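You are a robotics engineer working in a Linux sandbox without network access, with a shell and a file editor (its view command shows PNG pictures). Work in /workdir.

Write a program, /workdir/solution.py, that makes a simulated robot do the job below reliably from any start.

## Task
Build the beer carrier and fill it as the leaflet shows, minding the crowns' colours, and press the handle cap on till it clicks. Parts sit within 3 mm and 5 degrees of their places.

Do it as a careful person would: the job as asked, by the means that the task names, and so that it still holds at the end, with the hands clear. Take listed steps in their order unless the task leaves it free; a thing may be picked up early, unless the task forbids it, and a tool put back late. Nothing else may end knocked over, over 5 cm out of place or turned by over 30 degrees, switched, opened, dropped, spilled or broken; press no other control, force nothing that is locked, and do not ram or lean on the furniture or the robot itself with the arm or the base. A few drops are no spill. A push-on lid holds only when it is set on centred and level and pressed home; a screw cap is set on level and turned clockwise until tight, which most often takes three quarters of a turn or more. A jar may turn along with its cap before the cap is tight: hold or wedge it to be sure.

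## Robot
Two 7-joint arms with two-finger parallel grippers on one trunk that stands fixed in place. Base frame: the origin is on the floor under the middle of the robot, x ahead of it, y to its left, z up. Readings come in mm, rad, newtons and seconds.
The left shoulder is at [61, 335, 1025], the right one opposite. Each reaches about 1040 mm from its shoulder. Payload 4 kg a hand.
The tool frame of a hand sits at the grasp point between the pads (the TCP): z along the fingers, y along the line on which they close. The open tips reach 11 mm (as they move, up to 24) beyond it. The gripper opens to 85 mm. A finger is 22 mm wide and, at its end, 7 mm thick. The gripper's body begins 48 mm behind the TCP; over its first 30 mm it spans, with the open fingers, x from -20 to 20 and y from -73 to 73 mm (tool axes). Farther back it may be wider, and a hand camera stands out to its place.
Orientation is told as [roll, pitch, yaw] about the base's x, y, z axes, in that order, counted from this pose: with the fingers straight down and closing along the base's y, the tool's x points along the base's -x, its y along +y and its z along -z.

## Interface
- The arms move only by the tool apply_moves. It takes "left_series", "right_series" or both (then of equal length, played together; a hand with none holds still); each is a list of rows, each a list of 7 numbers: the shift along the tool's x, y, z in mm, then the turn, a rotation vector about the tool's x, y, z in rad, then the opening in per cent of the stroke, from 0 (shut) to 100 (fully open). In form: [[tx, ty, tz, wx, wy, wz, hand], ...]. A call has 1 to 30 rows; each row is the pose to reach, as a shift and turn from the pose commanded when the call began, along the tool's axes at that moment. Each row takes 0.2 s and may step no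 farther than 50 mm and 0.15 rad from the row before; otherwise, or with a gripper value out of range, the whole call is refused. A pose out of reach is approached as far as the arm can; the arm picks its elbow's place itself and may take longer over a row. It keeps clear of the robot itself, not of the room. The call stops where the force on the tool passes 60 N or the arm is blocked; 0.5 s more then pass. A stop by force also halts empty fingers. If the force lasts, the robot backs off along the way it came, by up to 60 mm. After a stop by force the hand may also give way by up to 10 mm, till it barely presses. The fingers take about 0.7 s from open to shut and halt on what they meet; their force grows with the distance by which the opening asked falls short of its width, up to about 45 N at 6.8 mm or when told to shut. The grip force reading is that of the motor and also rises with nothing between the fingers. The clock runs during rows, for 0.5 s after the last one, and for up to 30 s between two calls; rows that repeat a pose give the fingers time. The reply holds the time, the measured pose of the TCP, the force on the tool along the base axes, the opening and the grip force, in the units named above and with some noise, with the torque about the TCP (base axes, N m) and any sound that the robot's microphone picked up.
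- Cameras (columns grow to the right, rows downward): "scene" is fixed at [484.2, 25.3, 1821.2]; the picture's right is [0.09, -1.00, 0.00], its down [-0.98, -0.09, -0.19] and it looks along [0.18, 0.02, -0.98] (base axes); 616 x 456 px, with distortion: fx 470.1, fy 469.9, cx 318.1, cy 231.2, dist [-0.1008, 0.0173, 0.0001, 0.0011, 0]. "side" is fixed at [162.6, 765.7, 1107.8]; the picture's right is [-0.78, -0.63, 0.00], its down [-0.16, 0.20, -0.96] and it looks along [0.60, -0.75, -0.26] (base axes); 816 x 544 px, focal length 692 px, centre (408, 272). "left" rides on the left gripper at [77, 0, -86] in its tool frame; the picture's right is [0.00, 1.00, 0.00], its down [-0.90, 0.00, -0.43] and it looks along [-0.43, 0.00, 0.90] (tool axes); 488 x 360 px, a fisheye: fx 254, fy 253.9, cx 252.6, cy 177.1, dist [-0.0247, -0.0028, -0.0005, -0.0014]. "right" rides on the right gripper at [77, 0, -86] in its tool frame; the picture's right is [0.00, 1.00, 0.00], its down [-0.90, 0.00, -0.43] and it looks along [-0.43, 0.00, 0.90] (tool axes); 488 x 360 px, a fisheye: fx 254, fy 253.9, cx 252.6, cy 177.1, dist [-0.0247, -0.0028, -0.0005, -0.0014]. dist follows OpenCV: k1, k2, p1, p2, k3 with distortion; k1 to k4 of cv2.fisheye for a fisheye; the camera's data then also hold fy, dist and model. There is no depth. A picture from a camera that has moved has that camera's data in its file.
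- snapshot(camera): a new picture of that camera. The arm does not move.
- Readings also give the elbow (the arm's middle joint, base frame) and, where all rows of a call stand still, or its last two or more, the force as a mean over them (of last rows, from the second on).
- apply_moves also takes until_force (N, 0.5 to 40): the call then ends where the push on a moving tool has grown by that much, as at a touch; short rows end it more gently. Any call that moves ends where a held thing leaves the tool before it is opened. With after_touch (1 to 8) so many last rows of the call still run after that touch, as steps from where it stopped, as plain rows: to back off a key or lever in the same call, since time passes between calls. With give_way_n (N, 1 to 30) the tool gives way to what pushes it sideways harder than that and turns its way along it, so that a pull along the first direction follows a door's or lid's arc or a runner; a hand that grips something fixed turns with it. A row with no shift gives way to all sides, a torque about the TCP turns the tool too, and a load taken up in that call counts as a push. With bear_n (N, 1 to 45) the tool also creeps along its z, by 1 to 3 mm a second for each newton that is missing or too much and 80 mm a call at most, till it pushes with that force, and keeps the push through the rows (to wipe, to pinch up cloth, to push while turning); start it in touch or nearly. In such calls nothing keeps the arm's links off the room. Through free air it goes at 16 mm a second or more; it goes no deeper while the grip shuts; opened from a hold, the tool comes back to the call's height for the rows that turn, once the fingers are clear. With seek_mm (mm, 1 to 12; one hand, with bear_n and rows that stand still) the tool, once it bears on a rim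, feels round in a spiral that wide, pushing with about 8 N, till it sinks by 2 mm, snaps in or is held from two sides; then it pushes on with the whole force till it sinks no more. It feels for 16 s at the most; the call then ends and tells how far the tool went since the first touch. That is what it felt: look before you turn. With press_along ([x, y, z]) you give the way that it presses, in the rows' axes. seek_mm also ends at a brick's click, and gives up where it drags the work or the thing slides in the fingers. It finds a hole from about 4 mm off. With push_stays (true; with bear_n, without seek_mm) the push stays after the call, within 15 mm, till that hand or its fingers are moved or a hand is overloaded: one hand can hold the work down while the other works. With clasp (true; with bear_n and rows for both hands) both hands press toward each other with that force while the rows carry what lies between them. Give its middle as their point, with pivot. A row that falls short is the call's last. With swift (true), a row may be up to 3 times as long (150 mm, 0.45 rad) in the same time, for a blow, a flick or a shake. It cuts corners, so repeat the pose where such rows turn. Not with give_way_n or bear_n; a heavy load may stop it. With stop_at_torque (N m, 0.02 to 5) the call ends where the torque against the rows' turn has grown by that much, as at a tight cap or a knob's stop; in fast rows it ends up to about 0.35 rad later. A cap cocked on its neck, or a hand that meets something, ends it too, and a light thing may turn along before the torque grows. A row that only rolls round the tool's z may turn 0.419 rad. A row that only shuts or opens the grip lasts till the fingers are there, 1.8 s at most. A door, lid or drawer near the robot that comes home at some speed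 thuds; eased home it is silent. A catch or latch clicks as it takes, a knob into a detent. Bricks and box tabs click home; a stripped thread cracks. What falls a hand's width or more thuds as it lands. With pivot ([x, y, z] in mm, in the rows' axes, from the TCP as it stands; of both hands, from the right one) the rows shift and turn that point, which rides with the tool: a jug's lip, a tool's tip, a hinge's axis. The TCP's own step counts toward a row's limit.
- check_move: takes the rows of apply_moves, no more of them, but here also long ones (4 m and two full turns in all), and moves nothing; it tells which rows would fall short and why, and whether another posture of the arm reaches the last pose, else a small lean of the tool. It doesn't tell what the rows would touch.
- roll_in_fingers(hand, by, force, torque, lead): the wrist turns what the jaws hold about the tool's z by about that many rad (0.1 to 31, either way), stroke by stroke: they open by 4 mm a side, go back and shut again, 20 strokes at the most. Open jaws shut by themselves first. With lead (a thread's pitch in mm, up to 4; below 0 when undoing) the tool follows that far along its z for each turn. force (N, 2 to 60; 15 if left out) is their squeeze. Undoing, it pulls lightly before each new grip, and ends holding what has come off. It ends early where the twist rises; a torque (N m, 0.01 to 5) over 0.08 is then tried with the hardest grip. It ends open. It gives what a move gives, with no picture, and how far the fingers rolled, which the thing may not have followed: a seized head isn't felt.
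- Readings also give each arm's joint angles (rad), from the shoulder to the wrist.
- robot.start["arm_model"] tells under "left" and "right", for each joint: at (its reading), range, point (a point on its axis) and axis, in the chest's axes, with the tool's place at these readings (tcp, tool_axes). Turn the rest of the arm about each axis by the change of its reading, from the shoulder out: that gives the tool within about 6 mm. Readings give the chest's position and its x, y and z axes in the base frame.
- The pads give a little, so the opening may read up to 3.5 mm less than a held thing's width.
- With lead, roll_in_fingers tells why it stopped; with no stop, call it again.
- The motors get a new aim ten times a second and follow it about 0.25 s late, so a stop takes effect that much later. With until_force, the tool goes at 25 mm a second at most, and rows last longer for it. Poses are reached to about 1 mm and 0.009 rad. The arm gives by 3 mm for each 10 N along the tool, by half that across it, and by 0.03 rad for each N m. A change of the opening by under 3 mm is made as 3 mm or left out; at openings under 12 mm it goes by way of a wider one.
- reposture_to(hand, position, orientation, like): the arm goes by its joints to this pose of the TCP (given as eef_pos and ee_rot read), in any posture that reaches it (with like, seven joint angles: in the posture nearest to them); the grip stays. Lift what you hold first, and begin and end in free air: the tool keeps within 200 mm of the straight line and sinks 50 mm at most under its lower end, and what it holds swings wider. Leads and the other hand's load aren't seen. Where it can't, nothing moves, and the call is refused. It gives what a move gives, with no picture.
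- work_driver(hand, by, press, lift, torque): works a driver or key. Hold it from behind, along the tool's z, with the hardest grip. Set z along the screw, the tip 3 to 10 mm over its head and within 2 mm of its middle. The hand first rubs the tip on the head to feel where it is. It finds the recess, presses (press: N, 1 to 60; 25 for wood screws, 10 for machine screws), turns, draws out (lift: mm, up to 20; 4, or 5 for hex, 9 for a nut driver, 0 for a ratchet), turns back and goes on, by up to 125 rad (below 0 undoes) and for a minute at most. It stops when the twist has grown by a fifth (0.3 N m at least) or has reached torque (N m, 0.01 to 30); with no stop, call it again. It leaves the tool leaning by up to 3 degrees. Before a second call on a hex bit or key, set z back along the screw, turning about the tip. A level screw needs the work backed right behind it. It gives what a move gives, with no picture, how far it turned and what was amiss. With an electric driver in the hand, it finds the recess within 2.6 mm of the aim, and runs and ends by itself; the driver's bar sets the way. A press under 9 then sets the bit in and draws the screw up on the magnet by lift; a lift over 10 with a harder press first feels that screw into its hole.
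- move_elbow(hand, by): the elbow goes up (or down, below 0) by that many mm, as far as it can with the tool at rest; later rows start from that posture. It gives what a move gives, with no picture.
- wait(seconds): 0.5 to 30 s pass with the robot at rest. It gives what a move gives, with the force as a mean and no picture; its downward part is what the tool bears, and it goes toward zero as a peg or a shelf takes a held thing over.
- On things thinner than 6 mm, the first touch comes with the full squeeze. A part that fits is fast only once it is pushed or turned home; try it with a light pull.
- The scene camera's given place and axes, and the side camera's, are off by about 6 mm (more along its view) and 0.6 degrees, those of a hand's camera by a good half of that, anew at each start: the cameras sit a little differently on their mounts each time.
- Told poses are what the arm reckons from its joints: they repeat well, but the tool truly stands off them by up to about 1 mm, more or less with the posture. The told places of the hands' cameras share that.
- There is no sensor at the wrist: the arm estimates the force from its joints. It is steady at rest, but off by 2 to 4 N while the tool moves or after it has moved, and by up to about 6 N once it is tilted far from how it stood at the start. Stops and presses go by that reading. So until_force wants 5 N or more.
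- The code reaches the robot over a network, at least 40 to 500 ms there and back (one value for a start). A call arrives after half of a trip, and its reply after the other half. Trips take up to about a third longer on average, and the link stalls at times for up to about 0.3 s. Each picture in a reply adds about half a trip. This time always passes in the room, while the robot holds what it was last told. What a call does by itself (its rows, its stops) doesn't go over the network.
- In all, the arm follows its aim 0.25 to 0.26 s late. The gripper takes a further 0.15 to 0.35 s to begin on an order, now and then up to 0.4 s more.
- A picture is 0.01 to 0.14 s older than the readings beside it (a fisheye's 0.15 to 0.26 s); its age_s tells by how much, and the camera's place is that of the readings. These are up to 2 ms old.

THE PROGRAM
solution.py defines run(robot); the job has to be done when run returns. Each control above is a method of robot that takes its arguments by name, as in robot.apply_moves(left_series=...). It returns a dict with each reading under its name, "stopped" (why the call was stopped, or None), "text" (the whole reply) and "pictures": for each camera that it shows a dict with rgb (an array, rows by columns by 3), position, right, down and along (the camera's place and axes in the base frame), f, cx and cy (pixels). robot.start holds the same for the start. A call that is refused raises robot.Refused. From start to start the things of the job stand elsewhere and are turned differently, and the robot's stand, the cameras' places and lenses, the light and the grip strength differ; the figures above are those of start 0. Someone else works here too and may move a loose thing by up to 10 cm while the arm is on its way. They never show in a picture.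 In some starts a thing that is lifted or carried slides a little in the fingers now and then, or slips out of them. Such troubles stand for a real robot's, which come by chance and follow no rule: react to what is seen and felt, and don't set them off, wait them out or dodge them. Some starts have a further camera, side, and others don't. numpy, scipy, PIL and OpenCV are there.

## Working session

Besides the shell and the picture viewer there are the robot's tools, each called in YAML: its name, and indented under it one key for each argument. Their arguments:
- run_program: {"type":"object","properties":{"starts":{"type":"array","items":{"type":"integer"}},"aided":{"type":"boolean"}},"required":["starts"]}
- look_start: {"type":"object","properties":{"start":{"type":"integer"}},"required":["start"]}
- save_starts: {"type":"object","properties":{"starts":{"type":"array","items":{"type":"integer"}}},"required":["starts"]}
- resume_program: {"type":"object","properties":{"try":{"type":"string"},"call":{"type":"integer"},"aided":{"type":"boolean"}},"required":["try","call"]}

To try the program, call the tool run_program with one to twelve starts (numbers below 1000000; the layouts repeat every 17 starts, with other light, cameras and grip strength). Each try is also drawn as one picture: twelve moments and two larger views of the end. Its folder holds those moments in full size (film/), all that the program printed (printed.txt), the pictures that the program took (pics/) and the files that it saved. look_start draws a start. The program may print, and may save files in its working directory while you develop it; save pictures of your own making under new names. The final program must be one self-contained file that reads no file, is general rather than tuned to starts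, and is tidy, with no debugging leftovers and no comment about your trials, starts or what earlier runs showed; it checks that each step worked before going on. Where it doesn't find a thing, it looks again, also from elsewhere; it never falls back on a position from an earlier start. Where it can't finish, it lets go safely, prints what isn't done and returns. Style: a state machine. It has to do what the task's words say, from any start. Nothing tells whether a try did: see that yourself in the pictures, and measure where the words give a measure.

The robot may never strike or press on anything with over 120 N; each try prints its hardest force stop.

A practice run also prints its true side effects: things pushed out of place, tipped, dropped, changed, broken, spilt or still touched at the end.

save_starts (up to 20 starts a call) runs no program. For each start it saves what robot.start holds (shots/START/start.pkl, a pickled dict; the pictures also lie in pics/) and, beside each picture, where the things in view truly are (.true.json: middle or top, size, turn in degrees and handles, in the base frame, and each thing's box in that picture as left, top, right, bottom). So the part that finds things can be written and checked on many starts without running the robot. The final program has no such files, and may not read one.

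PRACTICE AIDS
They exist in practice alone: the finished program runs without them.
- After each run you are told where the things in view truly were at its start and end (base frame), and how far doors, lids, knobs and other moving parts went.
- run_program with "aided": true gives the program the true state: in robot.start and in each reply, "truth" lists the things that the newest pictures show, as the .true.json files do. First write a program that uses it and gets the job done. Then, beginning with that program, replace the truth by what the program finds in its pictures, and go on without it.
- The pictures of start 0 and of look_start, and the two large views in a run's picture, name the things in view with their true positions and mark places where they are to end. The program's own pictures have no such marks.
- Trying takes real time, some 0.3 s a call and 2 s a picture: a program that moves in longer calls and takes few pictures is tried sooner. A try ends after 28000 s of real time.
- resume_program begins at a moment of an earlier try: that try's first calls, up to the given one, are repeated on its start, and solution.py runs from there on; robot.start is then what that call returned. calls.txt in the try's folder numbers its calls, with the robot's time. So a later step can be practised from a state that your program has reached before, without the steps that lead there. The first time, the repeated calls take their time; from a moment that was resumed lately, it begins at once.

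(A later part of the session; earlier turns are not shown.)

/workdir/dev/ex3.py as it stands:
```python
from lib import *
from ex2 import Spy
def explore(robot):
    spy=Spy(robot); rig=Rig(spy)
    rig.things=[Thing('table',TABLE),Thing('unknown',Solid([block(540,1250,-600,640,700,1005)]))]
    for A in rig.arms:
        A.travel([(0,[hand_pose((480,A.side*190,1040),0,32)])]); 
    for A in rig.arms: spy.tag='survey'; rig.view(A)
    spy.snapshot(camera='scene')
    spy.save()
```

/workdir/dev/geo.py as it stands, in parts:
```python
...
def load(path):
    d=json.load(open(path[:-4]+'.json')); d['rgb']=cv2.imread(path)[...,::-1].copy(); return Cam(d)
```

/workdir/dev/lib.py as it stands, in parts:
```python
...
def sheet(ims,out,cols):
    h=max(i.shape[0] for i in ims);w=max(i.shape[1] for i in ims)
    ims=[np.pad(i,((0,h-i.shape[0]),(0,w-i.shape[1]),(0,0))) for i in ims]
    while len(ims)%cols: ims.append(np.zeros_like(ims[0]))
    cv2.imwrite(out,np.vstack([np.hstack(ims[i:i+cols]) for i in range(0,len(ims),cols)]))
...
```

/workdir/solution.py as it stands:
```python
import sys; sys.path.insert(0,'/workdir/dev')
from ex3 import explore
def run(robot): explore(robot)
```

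run_program:
  starts: [0,1,2,3,4,5,6,7,8,9,10,12]
  aided: true

```text
start 0: the program ran to its end; ended at 23 s after 6 calls; force stops 0; side effects: none; picture: runs/006_start0/film.png
truly, at the start (base frame, mm): carrier floor middle [673.0, 41.0, 752.0], turned -99.0 degrees; end panel middle [700.0, 459.0, 872.0], turned 3.0 degrees; end panel middle [702.0, 417.0, 872.0], turned 3.0 degrees; side rail middle [703.0, 375.0, 779.0], turned 3.0 degrees; side rail middle [705.0, 336.0, 779.0], turned 3.0 degrees; long divider middle [707.0, 297.0, 779.0], turned 3.0 degrees; cross divider middle [709.0, 258.0, 779.0], turned 3.0 degrees; cross divider middle [710.0, 219.0, 779.0], turned 3.0 degrees; locking peg middle [633.0, -166.0, 772.0], turned -94.0 degrees; locking peg middle [630.0, -218.0, 772.0], turned -94.0 degrees; locking peg middle [627.0, -270.0, 772.0], turned -94.0 degrees; locking peg middle [623.0, -322.0, 772.0], turned -94.0 degrees; stout beer bottle middle [720.0, -187.0, 834.0], turned -144.0 degrees; pale beer bottle middle [714.0, -277.0, 834.0], turned -119.0 degrees; amber beer bottle middle [708.0, -366.0, 834.0], turned -94.0 degrees; pale beer bottle middle [808.0, -193.0, 834.0], turned -69.0 degrees
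truly, at the end (base frame, mm): carrier floor middle [673.0, 41.0, 752.0], turned -99.0 degrees; end panel middle [700.0, 459.0, 872.0], turned 3.0 degrees; end panel middle [702.0, 417.0, 872.0], turned 3.0 degrees; side rail middle [703.0, 375.0, 779.0], turned 3.0 degrees; side rail middle [705.0, 336.0, 779.0], turned 3.0 degrees; long divider middle [707.0, 297.0, 779.0], turned 3.0 degrees; cross divider middle [709.0, 258.0, 779.0], turned 3.0 degrees; cross divider middle [710.0, 219.0, 779.0], turned 3.0 degrees; locking peg middle [633.0, -166.0, 772.0], turned -94.0 degrees; locking peg middle [630.0, -218.0, 772.0], turned -94.0 degrees; locking peg middle [627.0, -270.0, 772.0], turned -94.0 degrees; locking peg middle [623.0, -322.0, 772.0], turned -94.0 degrees; stout beer bottle middle [720.0, -187.0, 834.0], turned -144.0 degrees; pale beer bottle middle [714.0, -277.0, 834.0], turned -119.0 degrees; amber beer bottle middle [708.0, -366.0, 834.0], turned -94.0 degrees; pale beer bottle middle [808.0, -193.0, 834.0], turned -69.0 degrees
repos left 10.3 [ 479.8  190.2 1040.1] F [1.1, -1.3, -1.3] gap 85.1 dq 0.10 e [-0.2  0.2  0.1]  6.4s
repos right 20.6 [ 479.8 -189.7 1040.1] F [-0.1, 1.8, -0.2] gap 85.1 dq 0.21 e [-0.2  0.3  0.1]  6.7s
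  snap 0 left survey
  snap 1 right survey
  snap 2 scene survey

start 1: the program ran to its end; ended at 22 s after 6 calls; force stops 0; side effects: none; picture: runs/006_start1/film.png
truly, at the start (base frame, mm): carrier floor middle [710.0, 34.0, 752.0], turned -85.0 degrees; end panel middle [696.0, 465.0, 872.0], turned -1.0 degrees; end panel middle [696.0, 423.0, 872.0], turned -1.0 degrees; side rail middle [696.0, 381.0, 779.0], turned -1.0 degrees; side rail middle [695.0, 342.0, 779.0], turned -1.0 degrees; long divider middle [695.0, 303.0, 779.0], turned -1.0 degrees; cross divider middle [694.0, 264.0, 779.0], turned -1.0 degrees; cross divider middle [694.0, 225.0, 779.0], turned -1.0 degrees; locking peg middle [628.0, -175.0, 772.0], turned -93.0 degrees; locking peg middle [626.0, -227.0, 772.0], turned -93.0 degrees; locking peg middle [624.0, -279.0, 772.0], turned -93.0 degrees; locking peg middle [621.0, -331.0, 772.0], turned -93.0 degrees; stout beer bottle middle [715.0, -194.0, 834.0], turned -143.0 degrees; pale beer bottle middle [712.0, -284.0, 834.0], turned -118.0 degrees; amber beer bottle middle [708.0, -374.0, 834.0], turned -93.0 degrees; pale beer bottle middle [803.0, -198.0, 834.0], turned -68.0 degrees
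truly, at the end (base frame, mm): carrier floor middle [710.0, 34.0, 752.0], turned -85.0 degrees; end panel middle [696.0, 465.0, 872.0], turned -1.0 degrees; end panel middle [696.0, 423.0, 872.0], turned -1.0 degrees; side rail middle [696.0, 381.0, 779.0], turned -1.0 degrees; side rail middle [695.0, 342.0, 779.0], turned -1.0 degrees; long divider middle [695.0, 303.0, 779.0], turned -1.0 degrees; cross divider middle [694.0, 264.0, 779.0], turned -1.0 degrees; cross divider middle [694.0, 225.0, 779.0], turned -1.0 degrees; locking peg middle [628.0, -175.0, 772.0], turned -93.0 degrees; locking peg middle [626.0, -227.0, 772.0], turned -93.0 degrees; locking peg middle [624.0, -279.0, 772.0], turned -93.0 degrees; locking peg middle [621.0, -331.0, 772.0], turned -93.0 degrees; stout beer bottle middle [715.0, -194.0, 834.0], turned -143.0 degrees; pale beer bottle middle [712.0, -284.0, 834.0], turned -118.0 degrees; amber beer bottle middle [708.0, -374.0, 834.0], turned -93.0 degrees; pale beer bottle middle [803.0, -198.0, 834.0], turned -68.0 degrees
repos left 10.2 [ 479.8  189.8 1039.6] F [1.0, 0.2, -0.4] gap 85.1 dq 0.06 e [-0.2 -0.2 -0.4]  6.4s
repos right 20.5 [ 480.1 -189.4 1039.8] F [1.0, 0.4, 0.3] gap 85.1 dq 0.18 e [ 0.1  0.6 -0.2]  6.7s
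  snap 0 left survey
  snap 1 right survey
  snap 2 scene survey

start 2: the program ran to its end; ended at 24 s after 8 calls; force stops 0; side effects: none; picture: runs/006_start2/film.png
truly, at the start (base frame, mm): carrier floor middle [687.0, 32.0, 752.0], turned -81.0 degrees; end panel middle [699.0, 462.0, 872.0], turned -1.0 degrees; end panel middle [698.0, 420.0, 872.0], turned -1.0 degrees; side rail middle [697.0, 378.0, 779.0], turned -1.0 degrees; side rail middle [696.0, 339.0, 779.0], turned -1.0 degrees; long divider middle [695.0, 300.0, 779.0], turned -1.0 degrees; cross divider middle [694.0, 261.0, 779.0], turned -1.0 degrees; cross divider middle [693.0, 222.0, 779.0], turned -1.0 degrees; locking peg middle [631.0, -168.0, 772.0], turned -93.0 degrees; locking peg middle [628.0, -220.0, 772.0], turned -93.0 degrees; locking peg middle [625.0, -272.0, 772.0], turned -93.0 degrees; locking peg middle [622.0, -324.0, 772.0], turned -93.0 degrees; stout beer bottle middle [718.0, -188.0, 834.0], turned -143.0 degrees; pale beer bottle middle [713.0, -278.0, 834.0], turned -118.0 degrees; amber beer bottle middle [707.0, -368.0, 834.0], turned -93.0 degrees; pale beer bottle middle [806.0, -193.0, 834.0], turned -68.0 degrees
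truly, at the end (base frame, mm): carrier floor middle [687.0, 32.0, 752.0], turned -81.0 degrees; end panel middle [699.0, 462.0, 872.0], turned -1.0 degrees; end panel middle [698.0, 420.0, 872.0], turned -1.0 degrees; side rail middle [697.0, 378.0, 779.0], turned -1.0 degrees; side rail middle [696.0, 339.0, 779.0], turned -1.0 degrees; long divider middle [695.0, 300.0, 779.0], turned -1.0 degrees; cross divider middle [694.0, 261.0, 779.0], turned -1.0 degrees; cross divider middle [693.0, 222.0, 779.0], turned -1.0 degrees; locking peg middle [631.0, -168.0, 772.0], turned -93.0 degrees; locking peg middle [628.0, -220.0, 772.0], turned -93.0 degrees; locking peg middle [625.0, -272.0, 772.0], turned -93.0 degrees; locking peg middle [622.0, -324.0, 772.0], turned -93.0 degrees; stout beer bottle middle [718.0, -188.0, 834.0], turned -143.0 degrees; pale beer bottle middle [713.0, -278.0, 834.0], turned -118.0 degrees; amber beer bottle middle [707.0, -368.0, 834.0], turned -93.0 degrees; pale beer bottle middle [806.0, -193.0, 834.0], turned -68.0 degrees
repos left 3.9 [ 494.6  204.9 1050.1] F [2.8, 1.5, 0.3] gap 85.1 dq 0.01 e [-0.34  0.66 -0.01]  3.0s
repos left 11.5 [ 479.9  190.  1040. ] F [1.0, -1.2, -1.6] gap 85.1 dq 0.21 e [-0.1  0.   0. ]  5.8s
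repos right 16.4 [ 476.7 -229.6 1065.7] F [-0.6, -1.0, 0.1] gap 85.1 dq 0.00 e [ 0.27  0.08 -0.23]  4.7s
repos right 22.2 [ 479.9 -190.3 1040.2] F [1.1, 0.4, 0.7] gap 85.1 dq 0.21 e [-0.1 -0.3  0.2]  5.8s
  snap 0 left survey
  snap 1 right survey
  snap 2 scene survey

start 3: the program ran to its end; ended at 22 s after 6 calls; force stops 0; side effects: none; picture: runs/006_start3/film.png
truly, at the start (base frame, mm): carrier floor middle [676.0, 22.0, 752.0], turned -92.0 degrees; end panel middle [725.0, 440.0, 872.0], turned 3.0 degrees; end panel middle [727.0, 398.0, 872.0], turned 3.0 degrees; side rail middle [729.0, 356.0, 779.0], turned 3.0 degrees; side rail middle [730.0, 317.0, 779.0], turned 3.0 degrees; long divider middle [732.0, 278.0, 779.0], turned 3.0 degrees; cross divider middle [734.0, 239.0, 779.0], turned 3.0 degrees; cross divider middle [736.0, 200.0, 779.0], turned 3.0 degrees; locking peg middle [636.0, -167.0, 772.0], turned -93.0 degrees; locking peg middle [633.0, -219.0, 772.0], turned -93.0 degrees; locking peg middle [630.0, -271.0, 772.0], turned -93.0 degrees; locking peg middle [628.0, -323.0, 772.0], turned -93.0 degrees; stout beer bottle middle [723.0, -187.0, 834.0], turned -143.0 degrees; pale beer bottle middle [718.0, -277.0, 834.0], turned -118.0 degrees; amber beer bottle middle [714.0, -366.0, 834.0], turned -93.0 degrees; pale beer bottle middle [811.0, -191.0, 834.0], turned -68.0 degrees
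truly, at the end (base frame, mm): carrier floor middle [676.0, 22.0, 752.0], turned -92.0 degrees; end panel middle [725.0, 440.0, 872.0], turned 3.0 degrees; end panel middle [727.0, 398.0, 872.0], turned 3.0 degrees; side rail middle [729.0, 356.0, 779.0], turned 3.0 degrees; side rail middle [730.0, 317.0, 779.0], turned 3.0 degrees; long divider middle [732.0, 278.0, 779.0], turned 3.0 degrees; cross divider middle [734.0, 239.0, 779.0], turned 3.0 degrees; cross divider middle [736.0, 200.0, 779.0], turned 3.0 degrees; locking peg middle [636.0, -167.0, 772.0], turned -93.0 degrees; locking peg middle [633.0, -219.0, 772.0], turned -93.0 degrees; locking peg middle [630.0, -271.0, 772.0], turned -93.0 degrees; locking peg middle [628.0, -323.0, 772.0], turned -93.0 degrees; stout beer bottle middle [723.0, -187.0, 834.0], turned -143.0 degrees; pale beer bottle middle [718.0, -277.0, 834.0], turned -118.0 degrees; amber beer bottle middle [714.0, -366.0, 834.0], turned -93.0 degrees; pale beer bottle middle [811.0, -191.0, 834.0], turned -68.0 degrees
repos left 10.2 [ 479.7  190.1 1039.7] F [0.9, -0.6, 0.9] gap 85.2 dq 0.14 e [-0.3  0.1 -0.3]  10.5s
repos right 20.5 [ 480.1 -189.7 1039.5] F [-2.7, -1.5, -1.8] gap 85.2 dq 0.14 e [ 0.1  0.3 -0.5]  8.7s
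  snap 0 left survey
  snap 1 right survey
  snap 2 scene survey

start 4: the program ran to its end; ended at 24 s after 7 calls; force stops 0; side effects: none; picture: runs/006_start4/film.png
truly, at the start (base frame, mm): carrier floor middle [660.0, 44.0, 752.0], turned -81.0 degrees; end panel middle [709.0, 464.0, 872.0], turned 2.0 degrees; end panel middle [711.0, 422.0, 872.0], turned 2.0 degrees; side rail middle [713.0, 380.0, 779.0], turned 2.0 degrees; side rail middle [714.0, 341.0, 779.0], turned 2.0 degrees; long divider middle [716.0, 302.0, 779.0], turned 2.0 degrees; cross divider middle [718.0, 263.0, 779.0], turned 2.0 degrees; cross divider middle [719.0, 224.0, 779.0], turned 2.0 degrees; locking peg middle [617.0, -174.0, 772.0], turned -89.0 degrees; locking peg middle [618.0, -226.0, 772.0], turned -89.0 degrees; locking peg middle [619.0, -278.0, 772.0], turned -89.0 degrees; locking peg middle [620.0, -330.0, 772.0], turned -89.0 degrees; stout beer bottle middle [706.0, -188.0, 834.0], turned -139.0 degrees; pale beer bottle middle [707.0, -278.0, 834.0], turned -114.0 degrees; amber beer bottle middle [708.0, -368.0, 834.0], turned -89.0 degrees; pale beer bottle middle [794.0, -187.0, 834.0], turned -64.0 degrees
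truly, at the end (base frame, mm): carrier floor middle [660.0, 44.0, 752.0], turned -81.0 degrees; end panel middle [709.0, 464.0, 872.0], turned 2.0 degrees; end panel middle [711.0, 422.0, 872.0], turned 2.0 degrees; side rail middle [713.0, 380.0, 779.0], turned 2.0 degrees; side rail middle [714.0, 341.0, 779.0], turned 2.0 degrees; long divider middle [716.0, 302.0, 779.0], turned 2.0 degrees; cross divider middle [718.0, 263.0, 779.0], turned 2.0 degrees; cross divider middle [719.0, 224.0, 779.0], turned 2.0 degrees; locking peg middle [617.0, -174.0, 772.0], turned -89.0 degrees; locking peg middle [618.0, -226.0, 772.0], turned -89.0 degrees; locking peg middle [619.0, -278.0, 772.0], turned -89.0 degrees; locking peg middle [620.0, -330.0, 772.0], turned -89.0 degrees; stout beer bottle middle [706.0, -188.0, 834.0], turned -139.0 degrees; pale beer bottle middle [707.0, -278.0, 834.0], turned -114.0 degrees; amber beer bottle middle [708.0, -368.0, 834.0], turned -89.0 degrees; pale beer bottle middle [794.0, -187.0, 834.0], turned -64.0 degrees
repos left 1.4 [ 507.7  194.6 1048. ] F [-1.7, 0.2, -0.1] gap 85.1 dq 0.01 e [0.37 0.2  0.29]  1.1s
repos left 11.6 [ 480.3  190.  1039.9] F [-1.1, -2.0, 0.8] gap 85.1 dq 0.18 e [ 0.3  0.  -0.1]  7.9s
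repos right 21.9 [ 480.  -190.1 1039.5] F [1.6, 0.7, 1.3] gap 85.1 dq 0.23 e [ 0.  -0.1 -0.5]  9.1s
  snap 0 left survey
  snap 1 right survey
  snap 2 scene survey

start 5: the program ran to its end; ended at 23 s after 6 calls; force stops 0; side effects: none; picture: runs/006_start5/film.png
truly, at the start (base frame, mm): carrier floor middle [654.0, 27.0, 752.0], turned -88.0 degrees; end panel middle [676.0, 455.0, 872.0], turned 8.0 degrees; end panel middle [682.0, 414.0, 872.0], turned 8.0 degrees; side rail middle [689.0, 372.0, 779.0], turned 8.0 degrees; side rail middle [694.0, 334.0, 779.0], turned 8.0 degrees; long divider middle [700.0, 295.0, 779.0], turned 8.0 degrees; cross divider middle [706.0, 256.0, 779.0], turned 8.0 degrees; cross divider middle [712.0, 218.0, 779.0], turned 8.0 degrees; locking peg middle [632.0, -170.0, 772.0], turned -90.0 degrees; locking peg middle [632.0, -222.0, 772.0], turned -90.0 degrees; locking peg middle [632.0, -274.0, 772.0], turned -90.0 degrees; locking peg middle [632.0, -326.0, 772.0], turned -90.0 degrees; stout beer bottle middle [720.0, -185.0, 834.0], turned -140.0 degrees; pale beer bottle middle [720.0, -275.0, 834.0], turned -115.0 degrees; amber beer bottle middle [720.0, -365.0, 834.0], turned -90.0 degrees; pale beer bottle middle [808.0, -185.0, 834.0], turned -65.0 degrees
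truly, at the end (base frame, mm): carrier floor middle [654.0, 27.0, 752.0], turned -88.0 degrees; end panel middle [676.0, 455.0, 872.0], turned 8.0 degrees; end panel middle [682.0, 414.0, 872.0], turned 8.0 degrees; side rail middle [689.0, 372.0, 779.0], turned 8.0 degrees; side rail middle [694.0, 334.0, 779.0], turned 8.0 degrees; long divider middle [700.0, 295.0, 779.0], turned 8.0 degrees; cross divider middle [706.0, 256.0, 779.0], turned 8.0 degrees; cross divider middle [712.0, 218.0, 779.0], turned 8.0 degrees; locking peg middle [632.0, -170.0, 772.0], turned -90.0 degrees; locking peg middle [632.0, -222.0, 772.0], turned -90.0 degrees; locking peg middle [632.0, -274.0, 772.0], turned -90.0 degrees; locking peg middle [632.0, -326.0, 772.0], turned -90.0 degrees; stout beer bottle middle [720.0, -185.0, 834.0], turned -140.0 degrees; pale beer bottle middle [720.0, -275.0, 834.0], turned -115.0 degrees; amber beer bottle middle [720.0, -365.0, 834.0], turned -90.0 degrees; pale beer bottle middle [808.0, -185.0, 834.0], turned -65.0 degrees
repos left 10.3 [ 479.6  190.1 1040.1] F [2.9, 0.1, 1.6] gap 85.1 dq 0.17 e [-0.4  0.1  0.1]  7.6s
repos right 20.4 [ 480.2 -190.1 1040.3] F [0.5, 1.0, -2.1] gap 85.1 dq 0.22 e [ 0.2 -0.1  0.3]  8.9s
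  snap 0 left survey
  snap 1 right survey
  snap 2 scene survey

start 6: the program ran to its end; ended at 24 s after 7 calls; force stops 0; side effects: none; picture: runs/006_start6/film.png
truly, at the start (base frame, mm): carrier floor middle [656.0, 40.0, 752.0], turned -92.0 degrees; end panel middle [684.0, 454.0, 872.0], turned -1.0 degrees; end panel middle [683.0, 412.0, 872.0], turned -1.0 degrees; side rail middle [683.0, 370.0, 779.0], turned -1.0 degrees; side rail middle [683.0, 331.0, 779.0], turned -1.0 degrees; long divider middle [682.0, 292.0, 779.0], turned -1.0 degrees; cross divider middle [682.0, 253.0, 779.0], turned -1.0 degrees; cross divider middle [681.0, 214.0, 779.0], turned -1.0 degrees; locking peg middle [632.0, -170.0, 772.0], turned -90.0 degrees; locking peg middle [632.0, -222.0, 772.0], turned -90.0 degrees; locking peg middle [632.0, -274.0, 772.0], turned -90.0 degrees; locking peg middle [632.0, -326.0, 772.0], turned -90.0 degrees; stout beer bottle middle [720.0, -185.0, 834.0], turned -140.0 degrees; pale beer bottle middle [720.0, -275.0, 834.0], turned -115.0 degrees; amber beer bottle middle [720.0, -365.0, 834.0], turned -90.0 degrees; pale beer bottle middle [808.0, -185.0, 834.0], turned -65.0 degrees
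truly, at the end (base frame, mm): carrier floor middle [656.0, 40.0, 752.0], turned -92.0 degrees; end panel middle [684.0, 454.0, 872.0], turned -1.0 degrees; end panel middle [683.0, 412.0, 872.0], turned -1.0 degrees; side rail middle [683.0, 370.0, 779.0], turned -1.0 degrees; side rail middle [683.0, 331.0, 779.0], turned -1.0 degrees; long divider middle [682.0, 292.0, 779.0], turned -1.0 degrees; cross divider middle [682.0, 253.0, 779.0], turned -1.0 degrees; cross divider middle [681.0, 214.0, 779.0], turned -1.0 degrees; locking peg middle [632.0, -170.0, 772.0], turned -90.0 degrees; locking peg middle [632.0, -222.0, 772.0], turned -90.0 degrees; locking peg middle [632.0, -274.0, 772.0], turned -90.0 degrees; locking peg middle [632.0, -326.0, 772.0], turned -90.0 degrees; stout beer bottle middle [720.0, -185.0, 834.0], turned -140.0 degrees; pale beer bottle middle [720.0, -275.0, 834.0], turned -115.0 degrees; amber beer bottle middle [720.0, -365.0, 834.0], turned -90.0 degrees; pale beer bottle middle [808.0, -185.0, 834.0], turned -65.0 degrees
repos left 1.4 [ 519.3  163.6 1044.5] F [-0.8, 0.3, -1.5] gap 85.2 dq 0.01 e [0.15 0.44 0.41]  1.4s
repos left 11.5 [ 479.6  189.9 1040.1] F [0.6, 2.1, -1.0] gap 85.2 dq 0.17 e [-0.4 -0.1  0.1]  9.1s
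repos right 21.8 [ 480.1 -190.2 1040.1] F [0.4, -0.8, -1.1] gap 85.2 dq 0.11 e [ 0.1 -0.2  0.1]  9.4s
  snap 0 left survey
  snap 1 right survey
  snap 2 scene survey

start 7: the program ran to its end; ended at 25 s after 8 calls; force stops 0; side effects: none; picture: runs/006_start7/film.png
truly, at the start (base frame, mm): carrier floor middle [672.0, 23.0, 752.0], turned -92.0 degrees; end panel middle [692.0, 450.0, 872.0], turned 7.0 degrees; end panel middle [698.0, 409.0, 872.0], turned 7.0 degrees; side rail middle [703.0, 367.0, 779.0], turned 7.0 degrees; side rail middle [708.0, 328.0, 779.0], turned 7.0 degrees; long divider middle [713.0, 290.0, 779.0], turned 7.0 degrees; cross divider middle [718.0, 251.0, 779.0], turned 7.0 degrees; cross divider middle [724.0, 212.0, 779.0], turned 7.0 degrees; locking peg middle [629.0, -174.0, 772.0], turned -95.0 degrees; locking peg middle [625.0, -225.0, 772.0], turned -95.0 degrees; locking peg middle [620.0, -277.0, 772.0], turned -95.0 degrees; locking peg middle [616.0, -329.0, 772.0], turned -95.0 degrees; stout beer bottle middle [716.0, -196.0, 834.0], turned -145.0 degrees; pale beer bottle middle [708.0, -286.0, 834.0], turned -120.0 degrees; amber beer bottle middle [700.0, -375.0, 834.0], turned -95.0 degrees; pale beer bottle middle [803.0, -204.0, 834.0], turned -70.0 degrees
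truly, at the end (base frame, mm): carrier floor middle [672.0, 23.0, 752.0], turned -92.0 degrees; end panel middle [692.0, 450.0, 872.0], turned 7.0 degrees; end panel middle [698.0, 409.0, 872.0], turned 7.0 degrees; side rail middle [703.0, 367.0, 779.0], turned 7.0 degrees; side rail middle [708.0, 328.0, 779.0], turned 7.0 degrees; long divider middle [713.0, 290.0, 779.0], turned 7.0 degrees; cross divider middle [718.0, 251.0, 779.0], turned 7.0 degrees; cross divider middle [724.0, 212.0, 779.0], turned 7.0 degrees; locking peg middle [629.0, -174.0, 772.0], turned -95.0 degrees; locking peg middle [625.0, -225.0, 772.0], turned -95.0 degrees; locking peg middle [620.0, -277.0, 772.0], turned -95.0 degrees; locking peg middle [616.0, -329.0, 772.0], turned -95.0 degrees; stout beer bottle middle [716.0, -196.0, 834.0], turned -145.0 degrees; pale beer bottle middle [708.0, -286.0, 834.0], turned -120.0 degrees; amber beer bottle middle [700.0, -375.0, 834.0], turned -95.0 degrees; pale beer bottle middle [803.0, -204.0, 834.0], turned -70.0 degrees
repos left 1.3 [ 513.8  178.5 1060.2] F [0.4, -0.5, -1.9] gap 85.1 dq 0.01 e [ 0.71 -0.08  0.32]  1.5s
repos left 11.4 [ 479.7  190.  1039.6] F [0.3, -0.7, -1.7] gap 85.1 dq 0.19 e [-0.3  0.  -0.4]  8.7s
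repos right 14.9 [ 508.6 -259.4 1064.6] F [-1.4, -2.4, -0.8] gap 85.1 dq 0.00 e [0.16 0.19 0.01]  3.9s
repos right 22.9 [ 479.5 -190.1 1040.3] F [-0.5, -2.9, 1.1] gap 85.1 dq 0.16 e [-0.5 -0.1  0.3]  5.8s
  snap 0 left survey
  snap 1 right survey
  snap 2 scene survey

start 8: the program ran to its end; ended at 24 s after 7 calls; force stops 0; side effects: none; picture: runs/006_start8/film.png
truly, at the start (base frame, mm): carrier floor middle [713.0, 23.0, 752.0], turned -87.0 degrees; end panel middle [670.0, 452.0, 872.0], turned 6.0 degrees; end panel middle [674.0, 410.0, 872.0], turned 6.0 degrees; side rail middle [679.0, 369.0, 779.0], turned 6.0 degrees; side rail middle [682.0, 330.0, 779.0], turned 6.0 degrees; long divider middle [686.0, 291.0, 779.0], turned 6.0 degrees; cross divider middle [690.0, 252.0, 779.0], turned 6.0 degrees; cross divider middle [694.0, 213.0, 779.0], turned 6.0 degrees; locking peg middle [633.0, -173.0, 772.0], turned -90.0 degrees; locking peg middle [633.0, -225.0, 772.0], turned -90.0 degrees; locking peg middle [632.0, -277.0, 772.0], turned -90.0 degrees; locking peg middle [632.0, -329.0, 772.0], turned -90.0 degrees; stout beer bottle middle [721.0, -188.0, 834.0], turned -140.0 degrees; pale beer bottle middle [720.0, -278.0, 834.0], turned -115.0 degrees; amber beer bottle middle [720.0, -368.0, 834.0], turned -90.0 degrees; pale beer bottle middle [809.0, -189.0, 834.0], turned -65.0 degrees
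truly, at the end (base frame, mm): carrier floor middle [713.0, 23.0, 752.0], turned -87.0 degrees; end panel middle [670.0, 452.0, 872.0], turned 6.0 degrees; end panel middle [674.0, 410.0, 872.0], turned 6.0 degrees; side rail middle [679.0, 369.0, 779.0], turned 6.0 degrees; side rail middle [682.0, 330.0, 779.0], turned 6.0 degrees; long divider middle [686.0, 291.0, 779.0], turned 6.0 degrees; cross divider middle [690.0, 252.0, 779.0], turned 6.0 degrees; cross divider middle [694.0, 213.0, 779.0], turned 6.0 degrees; locking peg middle [633.0, -173.0, 772.0], turned -90.0 degrees; locking peg middle [633.0, -225.0, 772.0], turned -90.0 degrees; locking peg middle [632.0, -277.0, 772.0], turned -90.0 degrees; locking peg middle [632.0, -329.0, 772.0], turned -90.0 degrees; stout beer bottle middle [721.0, -188.0, 834.0], turned -140.0 degrees; pale beer bottle middle [720.0, -278.0, 834.0], turned -115.0 degrees; amber beer bottle middle [720.0, -368.0, 834.0], turned -90.0 degrees; pale beer bottle middle [809.0, -189.0, 834.0], turned -65.0 degrees
repos left 10.0 [ 480.   190.2 1040.4] F [0.5, -2.4, -1.7] gap 85.3 dq 0.13 e [0.  0.2 0.4]  8.0s
repos right 13.6 [ 492.1 -211.2 1073.8] F [1.7, -0.3, -0.4] gap 85.3 dq 0.02 e [-0.1   0.43  0.16]  3.6s
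repos right 21.5 [ 479.8 -190.1 1039.8] F [2.7, 0.5, -2.1] gap 85.3 dq 0.17 e [-0.2 -0.1 -0.2]  6.8s
  snap 0 left survey
  snap 1 right survey
  snap 2 scene survey

start 9: the program ran to its end; ended at 24 s after 8 calls; force stops 0; side effects: none; picture: runs/006_start9/film.png
truly, at the start (base frame, mm): carrier floor middle [640.0, 16.0, 752.0], turned -95.0 degrees; end panel middle [713.0, 440.0, 872.0], turned 2.0 degrees; end panel middle [715.0, 398.0, 872.0], turned 2.0 degrees; side rail middle [716.0, 356.0, 779.0], turned 2.0 degrees; side rail middle [717.0, 317.0, 779.0], turned 2.0 degrees; long divider middle [718.0, 278.0, 779.0], turned 2.0 degrees; cross divider middle [719.0, 239.0, 779.0], turned 2.0 degrees; cross divider middle [720.0, 200.0, 779.0], turned 2.0 degrees; locking peg middle [638.0, -175.0, 772.0], turned -89.0 degrees; locking peg middle [639.0, -227.0, 772.0], turned -89.0 degrees; locking peg middle [640.0, -279.0, 772.0], turned -89.0 degrees; locking peg middle [640.0, -331.0, 772.0], turned -89.0 degrees; stout beer bottle middle [726.0, -189.0, 834.0], turned -139.0 degrees; pale beer bottle middle [728.0, -279.0, 834.0], turned -114.0 degrees; amber beer bottle middle [729.0, -369.0, 834.0], turned -89.0 degrees; pale beer bottle middle [814.0, -187.0, 834.0], turned -64.0 degrees
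truly, at the end (base frame, mm): carrier floor middle [640.0, 16.0, 752.0], turned -95.0 degrees; end panel middle [713.0, 440.0, 872.0], turned 2.0 degrees; end panel middle [715.0, 398.0, 872.0], turned 2.0 degrees; side rail middle [716.0, 356.0, 779.0], turned 2.0 degrees; side rail middle [717.0, 317.0, 779.0], turned 2.0 degrees; long divider middle [718.0, 278.0, 779.0], turned 2.0 degrees; cross divider middle [719.0, 239.0, 779.0], turned 2.0 degrees; cross divider middle [720.0, 200.0, 779.0], turned 2.0 degrees; locking peg middle [638.0, -175.0, 772.0], turned -89.0 degrees; locking peg middle [639.0, -227.0, 772.0], turned -89.0 degrees; locking peg middle [640.0, -279.0, 772.0], turned -89.0 degrees; locking peg middle [640.0, -331.0, 772.0], turned -89.0 degrees; stout beer bottle middle [726.0, -189.0, 834.0], turned -139.0 degrees; pale beer bottle middle [728.0, -279.0, 834.0], turned -114.0 degrees; amber beer bottle middle [729.0, -369.0, 834.0], turned -89.0 degrees; pale beer bottle middle [814.0, -187.0, 834.0], turned -64.0 degrees
repos left 3.6 [ 510.3  158.6 1056.1] F [1.0, 1.8, -0.1] gap 85.2 dq 0.02 e [ 0.25 -0.35  0.68]  2.6s
repos left 11.0 [ 479.9  190.  1039.6] F [0.6, 0.8, 0.5] gap 85.2 dq 0.18 e [-0.1  0.  -0.4]  4.8s
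repos right 16.3 [ 477.6 -225.9 1079. ] F [0.7, 0.7, -1.4] gap 85.2 dq 0.03 e [-0.13  0.15  0.53]  3.6s
repos right 22.0 [ 480.1 -190.1 1040. ] F [1.4, 2.3, -1.1] gap 85.2 dq 0.21 e [ 0.1 -0.1  0. ]  3.8s
  snap 0 left survey
  snap 1 right survey
  snap 2 scene survey

start 10: the program ran to its end; ended at 25 s after 8 calls; force stops 0; side effects: none; picture: runs/006_start10/film.png
truly, at the start (base frame, mm): carrier floor middle [660.0, 24.0, 752.0], turned -107.0 degrees; end panel middle [693.0, 451.0, 872.0], turned 1.0 degrees; end panel middle [694.0, 409.0, 872.0], turned 1.0 degrees; side rail middle [694.0, 367.0, 779.0], turned 1.0 degrees; side rail middle [695.0, 328.0, 779.0], turned 1.0 degrees; long divider middle [695.0, 289.0, 779.0], turned 1.0 degrees; cross divider middle [696.0, 250.0, 779.0], turned 1.0 degrees; cross divider middle [696.0, 211.0, 779.0], turned 1.0 degrees; locking peg middle [616.0, -174.0, 772.0], turned -90.0 degrees; locking peg middle [617.0, -226.0, 772.0], turned -90.0 degrees; locking peg middle [617.0, -278.0, 772.0], turned -90.0 degrees; locking peg middle [617.0, -330.0, 772.0], turned -90.0 degrees; stout beer bottle middle [705.0, -188.0, 834.0], turned -140.0 degrees; pale beer bottle middle [705.0, -278.0, 834.0], turned -115.0 degrees; amber beer bottle middle [706.0, -368.0, 834.0], turned -90.0 degrees; pale beer bottle middle [793.0, -188.0, 834.0], turned -65.0 degrees
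truly, at the end (base frame, mm): carrier floor middle [660.0, 24.0, 752.0], turned -107.0 degrees; end panel middle [693.0, 451.0, 872.0], turned 1.0 degrees; end panel middle [694.0, 409.0, 872.0], turned 1.0 degrees; side rail middle [694.0, 367.0, 779.0], turned 1.0 degrees; side rail middle [695.0, 328.0, 779.0], turned 1.0 degrees; long divider middle [695.0, 289.0, 779.0], turned 1.0 degrees; cross divider middle [696.0, 250.0, 779.0], turned 1.0 degrees; cross divider middle [696.0, 211.0, 779.0], turned 1.0 degrees; locking peg middle [616.0, -174.0, 772.0], turned -90.0 degrees; locking peg middle [617.0, -226.0, 772.0], turned -90.0 degrees; locking peg middle [617.0, -278.0, 772.0], turned -90.0 degrees; locking peg middle [617.0, -330.0, 772.0], turned -90.0 degrees; stout beer bottle middle [705.0, -188.0, 834.0], turned -140.0 degrees; pale beer bottle middle [705.0, -278.0, 834.0], turned -115.0 degrees; amber beer bottle middle [706.0, -368.0, 834.0], turned -90.0 degrees; pale beer bottle middle [793.0, -188.0, 834.0], turned -65.0 degrees
repos left 5.5 [ 501.5  170.4 1062.5] F [-1.6, -0.3, -1.8] gap 85.2 dq 0.07 e [ 0.21 -0.39  0.11]  4.3s
repos left 11.6 [ 480.2  190.5 1039.9] F [0.2, 0.2, -0.6] gap 85.2 dq 0.06 e [ 0.2  0.5 -0.1]  4.2s
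repos right 16.7 [ 473.4 -233.4 1061.5] F [-0.9, -0.2, 0.3] gap 85.2 dq 0.01 e [-0.48  0.14  0.3 ]  3.4s
repos right 22.6 [ 480.  -189.8 1039.7] F [-2.0, 0.3, -0.1] gap 85.2 dq 0.15 e [ 0.   0.2 -0.3]  4.1s
  snap 0 left survey
  snap 1 right survey
  snap 2 scene survey

start 12: the program ran to its end; ended at 23 s after 7 calls; force stops 0; side effects: none; picture: runs/006_start12/film.png
truly, at the start (base frame, mm): carrier floor middle [710.0, 26.0, 752.0], turned -92.0 degrees; end panel middle [697.0, 458.0, 872.0], turned 6.0 degrees; end panel middle [701.0, 416.0, 872.0], turned 6.0 degrees; side rail middle [705.0, 374.0, 779.0], turned 6.0 degrees; side rail middle [709.0, 335.0, 779.0], turned 6.0 degrees; long divider middle [713.0, 296.0, 779.0], turned 6.0 degrees; cross divider middle [716.0, 258.0, 779.0], turned 6.0 degrees; cross divider middle [720.0, 219.0, 779.0], turned 6.0 degrees; locking peg middle [616.0, -166.0, 772.0], turned -93.0 degrees; locking peg middle [613.0, -218.0, 772.0], turned -93.0 degrees; locking peg middle [611.0, -270.0, 772.0], turned -93.0 degrees; locking peg middle [608.0, -321.0, 772.0], turned -93.0 degrees; stout beer bottle middle [703.0, -186.0, 834.0], turned -143.0 degrees; pale beer bottle middle [698.0, -275.0, 834.0], turned -118.0 degrees; amber beer bottle middle [693.0, -365.0, 834.0], turned -93.0 degrees; pale beer bottle middle [791.0, -190.0, 834.0], turned -68.0 degrees
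truly, at the end (base frame, mm): carrier floor middle [710.0, 26.0, 752.0], turned -92.0 degrees; end panel middle [697.0, 458.0, 872.0], turned 6.0 degrees; end panel middle [701.0, 416.0, 872.0], turned 6.0 degrees; side rail middle [705.0, 374.0, 779.0], turned 6.0 degrees; side rail middle [709.0, 335.0, 779.0], turned 6.0 degrees; long divider middle [713.0, 296.0, 779.0], turned 6.0 degrees; cross divider middle [716.0, 258.0, 779.0], turned 6.0 degrees; cross divider middle [720.0, 219.0, 779.0], turned 6.0 degrees; locking peg middle [616.0, -166.0, 772.0], turned -93.0 degrees; locking peg middle [613.0, -218.0, 772.0], turned -93.0 degrees; locking peg middle [611.0, -270.0, 772.0], turned -93.0 degrees; locking peg middle [608.0, -321.0, 772.0], turned -93.0 degrees; stout beer bottle middle [703.0, -186.0, 834.0], turned -143.0 degrees; pale beer bottle middle [698.0, -275.0, 834.0], turned -118.0 degrees; amber beer bottle middle [693.0, -365.0, 834.0], turned -93.0 degrees; pale beer bottle middle [791.0, -190.0, 834.0], turned -68.0 degrees
repos left 5.0 [ 488.5  205.4 1064.5] F [-1.2, 0.2, -1.6] gap 85.3 dq 0.01 e [ 0.16  0.27 -0.15]  4.8s
repos left 10.7 [ 480.   190.1 1039.7] F [-0.6, 2.1, 0.7] gap 85.3 dq 0.16 e [ 0.   0.1 -0.3]  6.9s
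repos right 20.9 [ 479.9 -190.1 1040.4] F [1.8, 1.5, 1.4] gap 85.3 dq 0.17 e [-0.1 -0.1  0.4]  8.5s
  snap 0 left survey
  snap 1 right survey
  snap 2 scene survey
```

```bash
cd /workdir && ls -l --time-style=full-iso runs/*/printed.txt runs/*/solution.py | awk '{print $7,$9}' | sort | tail -26; cat runs/006*/printed.txt
```

```text
05:38:51.624564242 runs/005_start0/solution.py
05:47:15.407249240 runs/005_start0/printed.txt
06:29:40.494102144 runs/006_start2/solution.py
06:29:40.557950890 runs/006_start4/solution.py
06:29:40.804698917 runs/006_start5/solution.py
06:29:41.047256399 runs/006_start8/solution.py
06:30:04.423372055 runs/006_start5/printed.txt
06:30:06.651372162 runs/006_start4/printed.txt
06:30:07.227372189 runs/006_start8/printed.txt
06:30:07.279372192 runs/006_start2/printed.txt
06:30:15.890654679 runs/006_start6/solution.py
06:30:17.550767623 runs/006_start12/solution.py
06:30:17.843908670 runs/006_start7/solution.py
06:30:18.734429767 runs/006_start3/solution.py
06:30:40.755373792 runs/006_start6/printed.txt
06:30:41.611642397 runs/006_start9/solution.py
06:30:42.419373872 runs/006_start12/printed.txt
06:30:43.179373908 runs/006_start7/printed.txt
06:30:43.818176245 runs/006_start0/solution.py
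06:30:43.818839596 runs/006_start10/solution.py
06:30:43.887373942 runs/006_start3/printed.txt
06:30:44.186893944 runs/006_start1/solution.py
06:31:00.303374727 runs/006_start9/printed.txt
06:31:01.087374764 runs/006_start0/printed.txt
06:31:01.199374770 runs/006_start1/printed.txt
06:31:04.015374904 runs/006_start10/printed.txt
repos left 10.3 [ 479.8  190.2 1040.1] F [1.1, -1.3, -1.3] gap 85.1 dq 0.10 e [-0.2  0.2  0.1]  6.4s
repos right 20.6 [ 479.8 -189.7 1040.1] F [-0.1, 1.8, -0.2] gap 85.1 dq 0.21 e [-0.2  0.3  0.1]  6.7s
  snap 0 left survey
  snap 1 right survey
  snap 2 scene survey
repos left 10.2 [ 479.8  189.8 1039.6] F [1.0, 0.2, -0.4] gap 85.1 dq 0.06 e [-0.2 -0.2 -0.4]  6.4s
repos right 20.5 [ 480.1 -189.4 1039.8] F [1.0, 0.4, 0.3] gap 85.1 dq 0.18 e [ 0.1  0.6 -0.2]  6.7s
  snap 0 left survey
  snap 1 right survey
  snap 2 scene survey
repos left 5.5 [ 501.5  170.4 1062.5] F [-1.6, -0.3, -1.8] gap 85.2 dq 0.07 e [ 0.21 -0.39  0.11]  4.3s
repos left 11.6 [ 480.2  190.5 1039.9] F [0.2, 0.2, -0.6] gap 85.2 dq 0.06 e [ 0.2  0.5 -0.1]  4.2s
repos right 16.7 [ 473.4 -233.4 1061.5] F [-0.9, -0.2, 0.3] gap 85.2 dq 0.01 e [-0.48  0.14  0.3 ]  3.4s
repos right 22.6 [ 480.  -189.8 1039.7] F [-2.0, 0.3, -0.1] gap 85.2 dq 0.15 e [ 0.   0.2 -0.3]  4.1s
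  snap 0 left survey
  snap 1 right survey
  snap 2 scene survey
repos left 5.0 [ 488.5  205.4 1064.5] F [-1.2, 0.2, -1.6] gap 85.3 dq 0.01 e [ 0.16  0.27 -0.15]  4.8s
repos left 10.7 [ 480.   190.1 1039.7] F [-0.6, 2.1, 0.7] gap 85.3 dq 0.16 e [ 0.   0.1 -0.3]  6.9s
repos right 20.9 [ 479.9 -190.1 1040.4] F [1.8, 1.5, 1.4] gap 85.3 dq 0.17 e [-0.1 -0.1  0.4]  8.5s
  snap 0 left survey
  snap 1 right survey
  snap 2 scene survey
repos left 3.9 [ 494.6  204.9 1050.1] F [2.8, 1.5, 0.3] gap 85.1 dq 0.01 e [-0.34  0.66 -0.01]  3.0s
repos left 11.5 [ 479.9  190.  1040. ] F [1.0, -1.2, -1.6] gap 85.1 dq 0.21 e [-0.1  0.   0. ]  5.8s
repos right 16.4 [ 476.7 -229.6 1065.7] F [-0.6, -1.0, 0.1] gap 85.1 dq 0.00 e [ 0.27  0.08 -0.23]  4.7s
repos right 22.2 [ 479.9 -190.3 1040.2] F [1.1, 0.4, 0.7] gap 85.1 dq 0.21 e [-0.1 -0.3  0.2]  5.8s
  snap 0 left survey
  snap 1 right survey
  snap 2 scene survey
repos left 10.2 [ 479.7  190.1 1039.7] F [0.9, -0.6, 0.9] gap 85.2 dq 0.14 e [-0.3  0.1 -0.3]  10.5s
repos right 20.5 [ 480.1 -189.7 1039.5] F [-2.7, -1.5, -1.8] gap 85.2 dq 0.14 e [ 0.1  0.3 -0.5]  8.7s
  snap 0 left survey
  snap 1 right survey
  snap 2 scene survey
repos left 1.4 [ 507.7  194.6 1048. ] F [-1.7, 0.2, -0.1] gap 85.1 dq 0.01 e [0.37 0.2  0.29]  1.1s
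repos left 11.6 [ 480.3  190.  1039.9] F [-1.1, -2.0, 0.8] gap 85.1 dq 0.18 e [ 0.3  0.  -0.1]  7.9s
repos right 21.9 [ 480.  -190.1 1039.5] F [1.6, 0.7, 1.3] gap 85.1 dq 0.23 e [ 0.  -0.1 -0.5]  9.1s
  snap 0 left survey
  snap 1 right survey
  snap 2 scene survey
repos left 10.3 [ 479.6  190.1 1040.1] F [2.9, 0.1, 1.6] gap 85.1 dq 0.17 e [-0.4  0.1  0.1]  7.6s
repos right 20.4 [ 480.2 -190.1 1040.3] F [0.5, 1.0, -2.1] gap 85.1 dq 0.22 e [ 0.2 -0.1  0.3]  8.9s
  snap 0 left survey
  snap 1 right survey
  snap 2 scene survey
repos left 1.4 [ 519.3  163.6 1044.5] F [-0.8, 0.3, -1.5] gap 85.2 dq 0.01 e [0.15 0.44 0.41]  1.4s
repos left 11.5 [ 479.6  189.9 1040.1] F [0.6, 2.1, -1.0] gap 85.2 dq 0.17 e [-0.4 -0.1  0.1]  9.1s
repos right 21.8 [ 480.1 -190.2 1040.1] F [0.4, -0.8, -1.1] gap 85.2 dq 0.11 e [ 0.1 -0.2  0.1]  9.4s
  snap 0 left survey
  snap 1 right survey
  snap 2 scene survey
repos left 1.3 [ 513.8  178.5 1060.2] F [0.4, -0.5, -1.9] gap 85.1 dq 0.01 e [ 0.71 -0.08  0.32]  1.5s
repos left 11.4 [ 479.7  190.  1039.6] F [0.3, -0.7, -1.7] gap 85.1 dq 0.19 e [-0.3  0.  -0.4]  8.7s
repos right 14.9 [ 508.6 -259.4 1064.6] F [-1.4, -2.4, -0.8] gap 85.1 dq 0.00 e [0.16 0.19 0.01]  3.9s
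repos right 22.9 [ 479.5 -190.1 1040.3] F [-0.5, -2.9, 1.1] gap 85.1 dq 0.16 e [-0.5 -0.1  0.3]  5.8s
  snap 0 left survey
  snap 1 right survey
  snap 2 scene survey
repos left 10.0 [ 480.   190.2 1040.4] F [0.5, -2.4, -1.7] gap 85.3 dq 0.13 e [0.  0.2 0.4]  8.0s
repos right 13.6 [ 492.1 -211.2 1073.8] F [1.7, -0.3, -0.4] gap 85.3 dq 0.02 e [-0.1   0.43  0.16]  3.6s
repos right 21.5 [ 479.8 -190.1 1039.8] F [2.7, 0.5, -2.1] gap 85.3 dq 0.17 e [-0.2 -0.1 -0.2]  6.8s
  snap 0 left survey
  snap 1 right survey
  snap 2 scene survey
repos left 3.6 [ 510.3  158.6 1056.1] F [1.0, 1.8, -0.1] gap 85.2 dq 0.02 e [ 0.25 -0.35  0.68]  2.6s
repos left 11.0 [ 479.9  190.  1039.6] F [0.6, 0.8, 0.5] gap 85.2 dq 0.18 e [-0.1  0.  -0.4]  4.8s
repos right 16.3 [ 477.6 -225.9 1079. ] F [0.7, 0.7, -1.4] gap 85.2 dq 0.03 e [-0.13  0.15  0.53]  3.6s
repos right 22.0 [ 480.1 -190.1 1040. ] F [1.4, 2.3, -1.1] gap 85.2 dq 0.21 e [ 0.1 -0.1  0. ]  3.8s
  snap 0 left survey
  snap 1 right survey
  snap 2 scene survey
```

```bash
cd /workdir/dev && python3 -c "
from lib import *
ims=[]
for s in (0,1,3,5,9,12):
    L=pickle.load(open(f'../runs/006_start{s}/log.pkl','rb'))
    ims+=[np.ascontiguousarray(d['rgb'][...,::-1]) for d in L[:2]]
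sheet(ims,'../v/a.png',4)"
```

```text
(no output)
```

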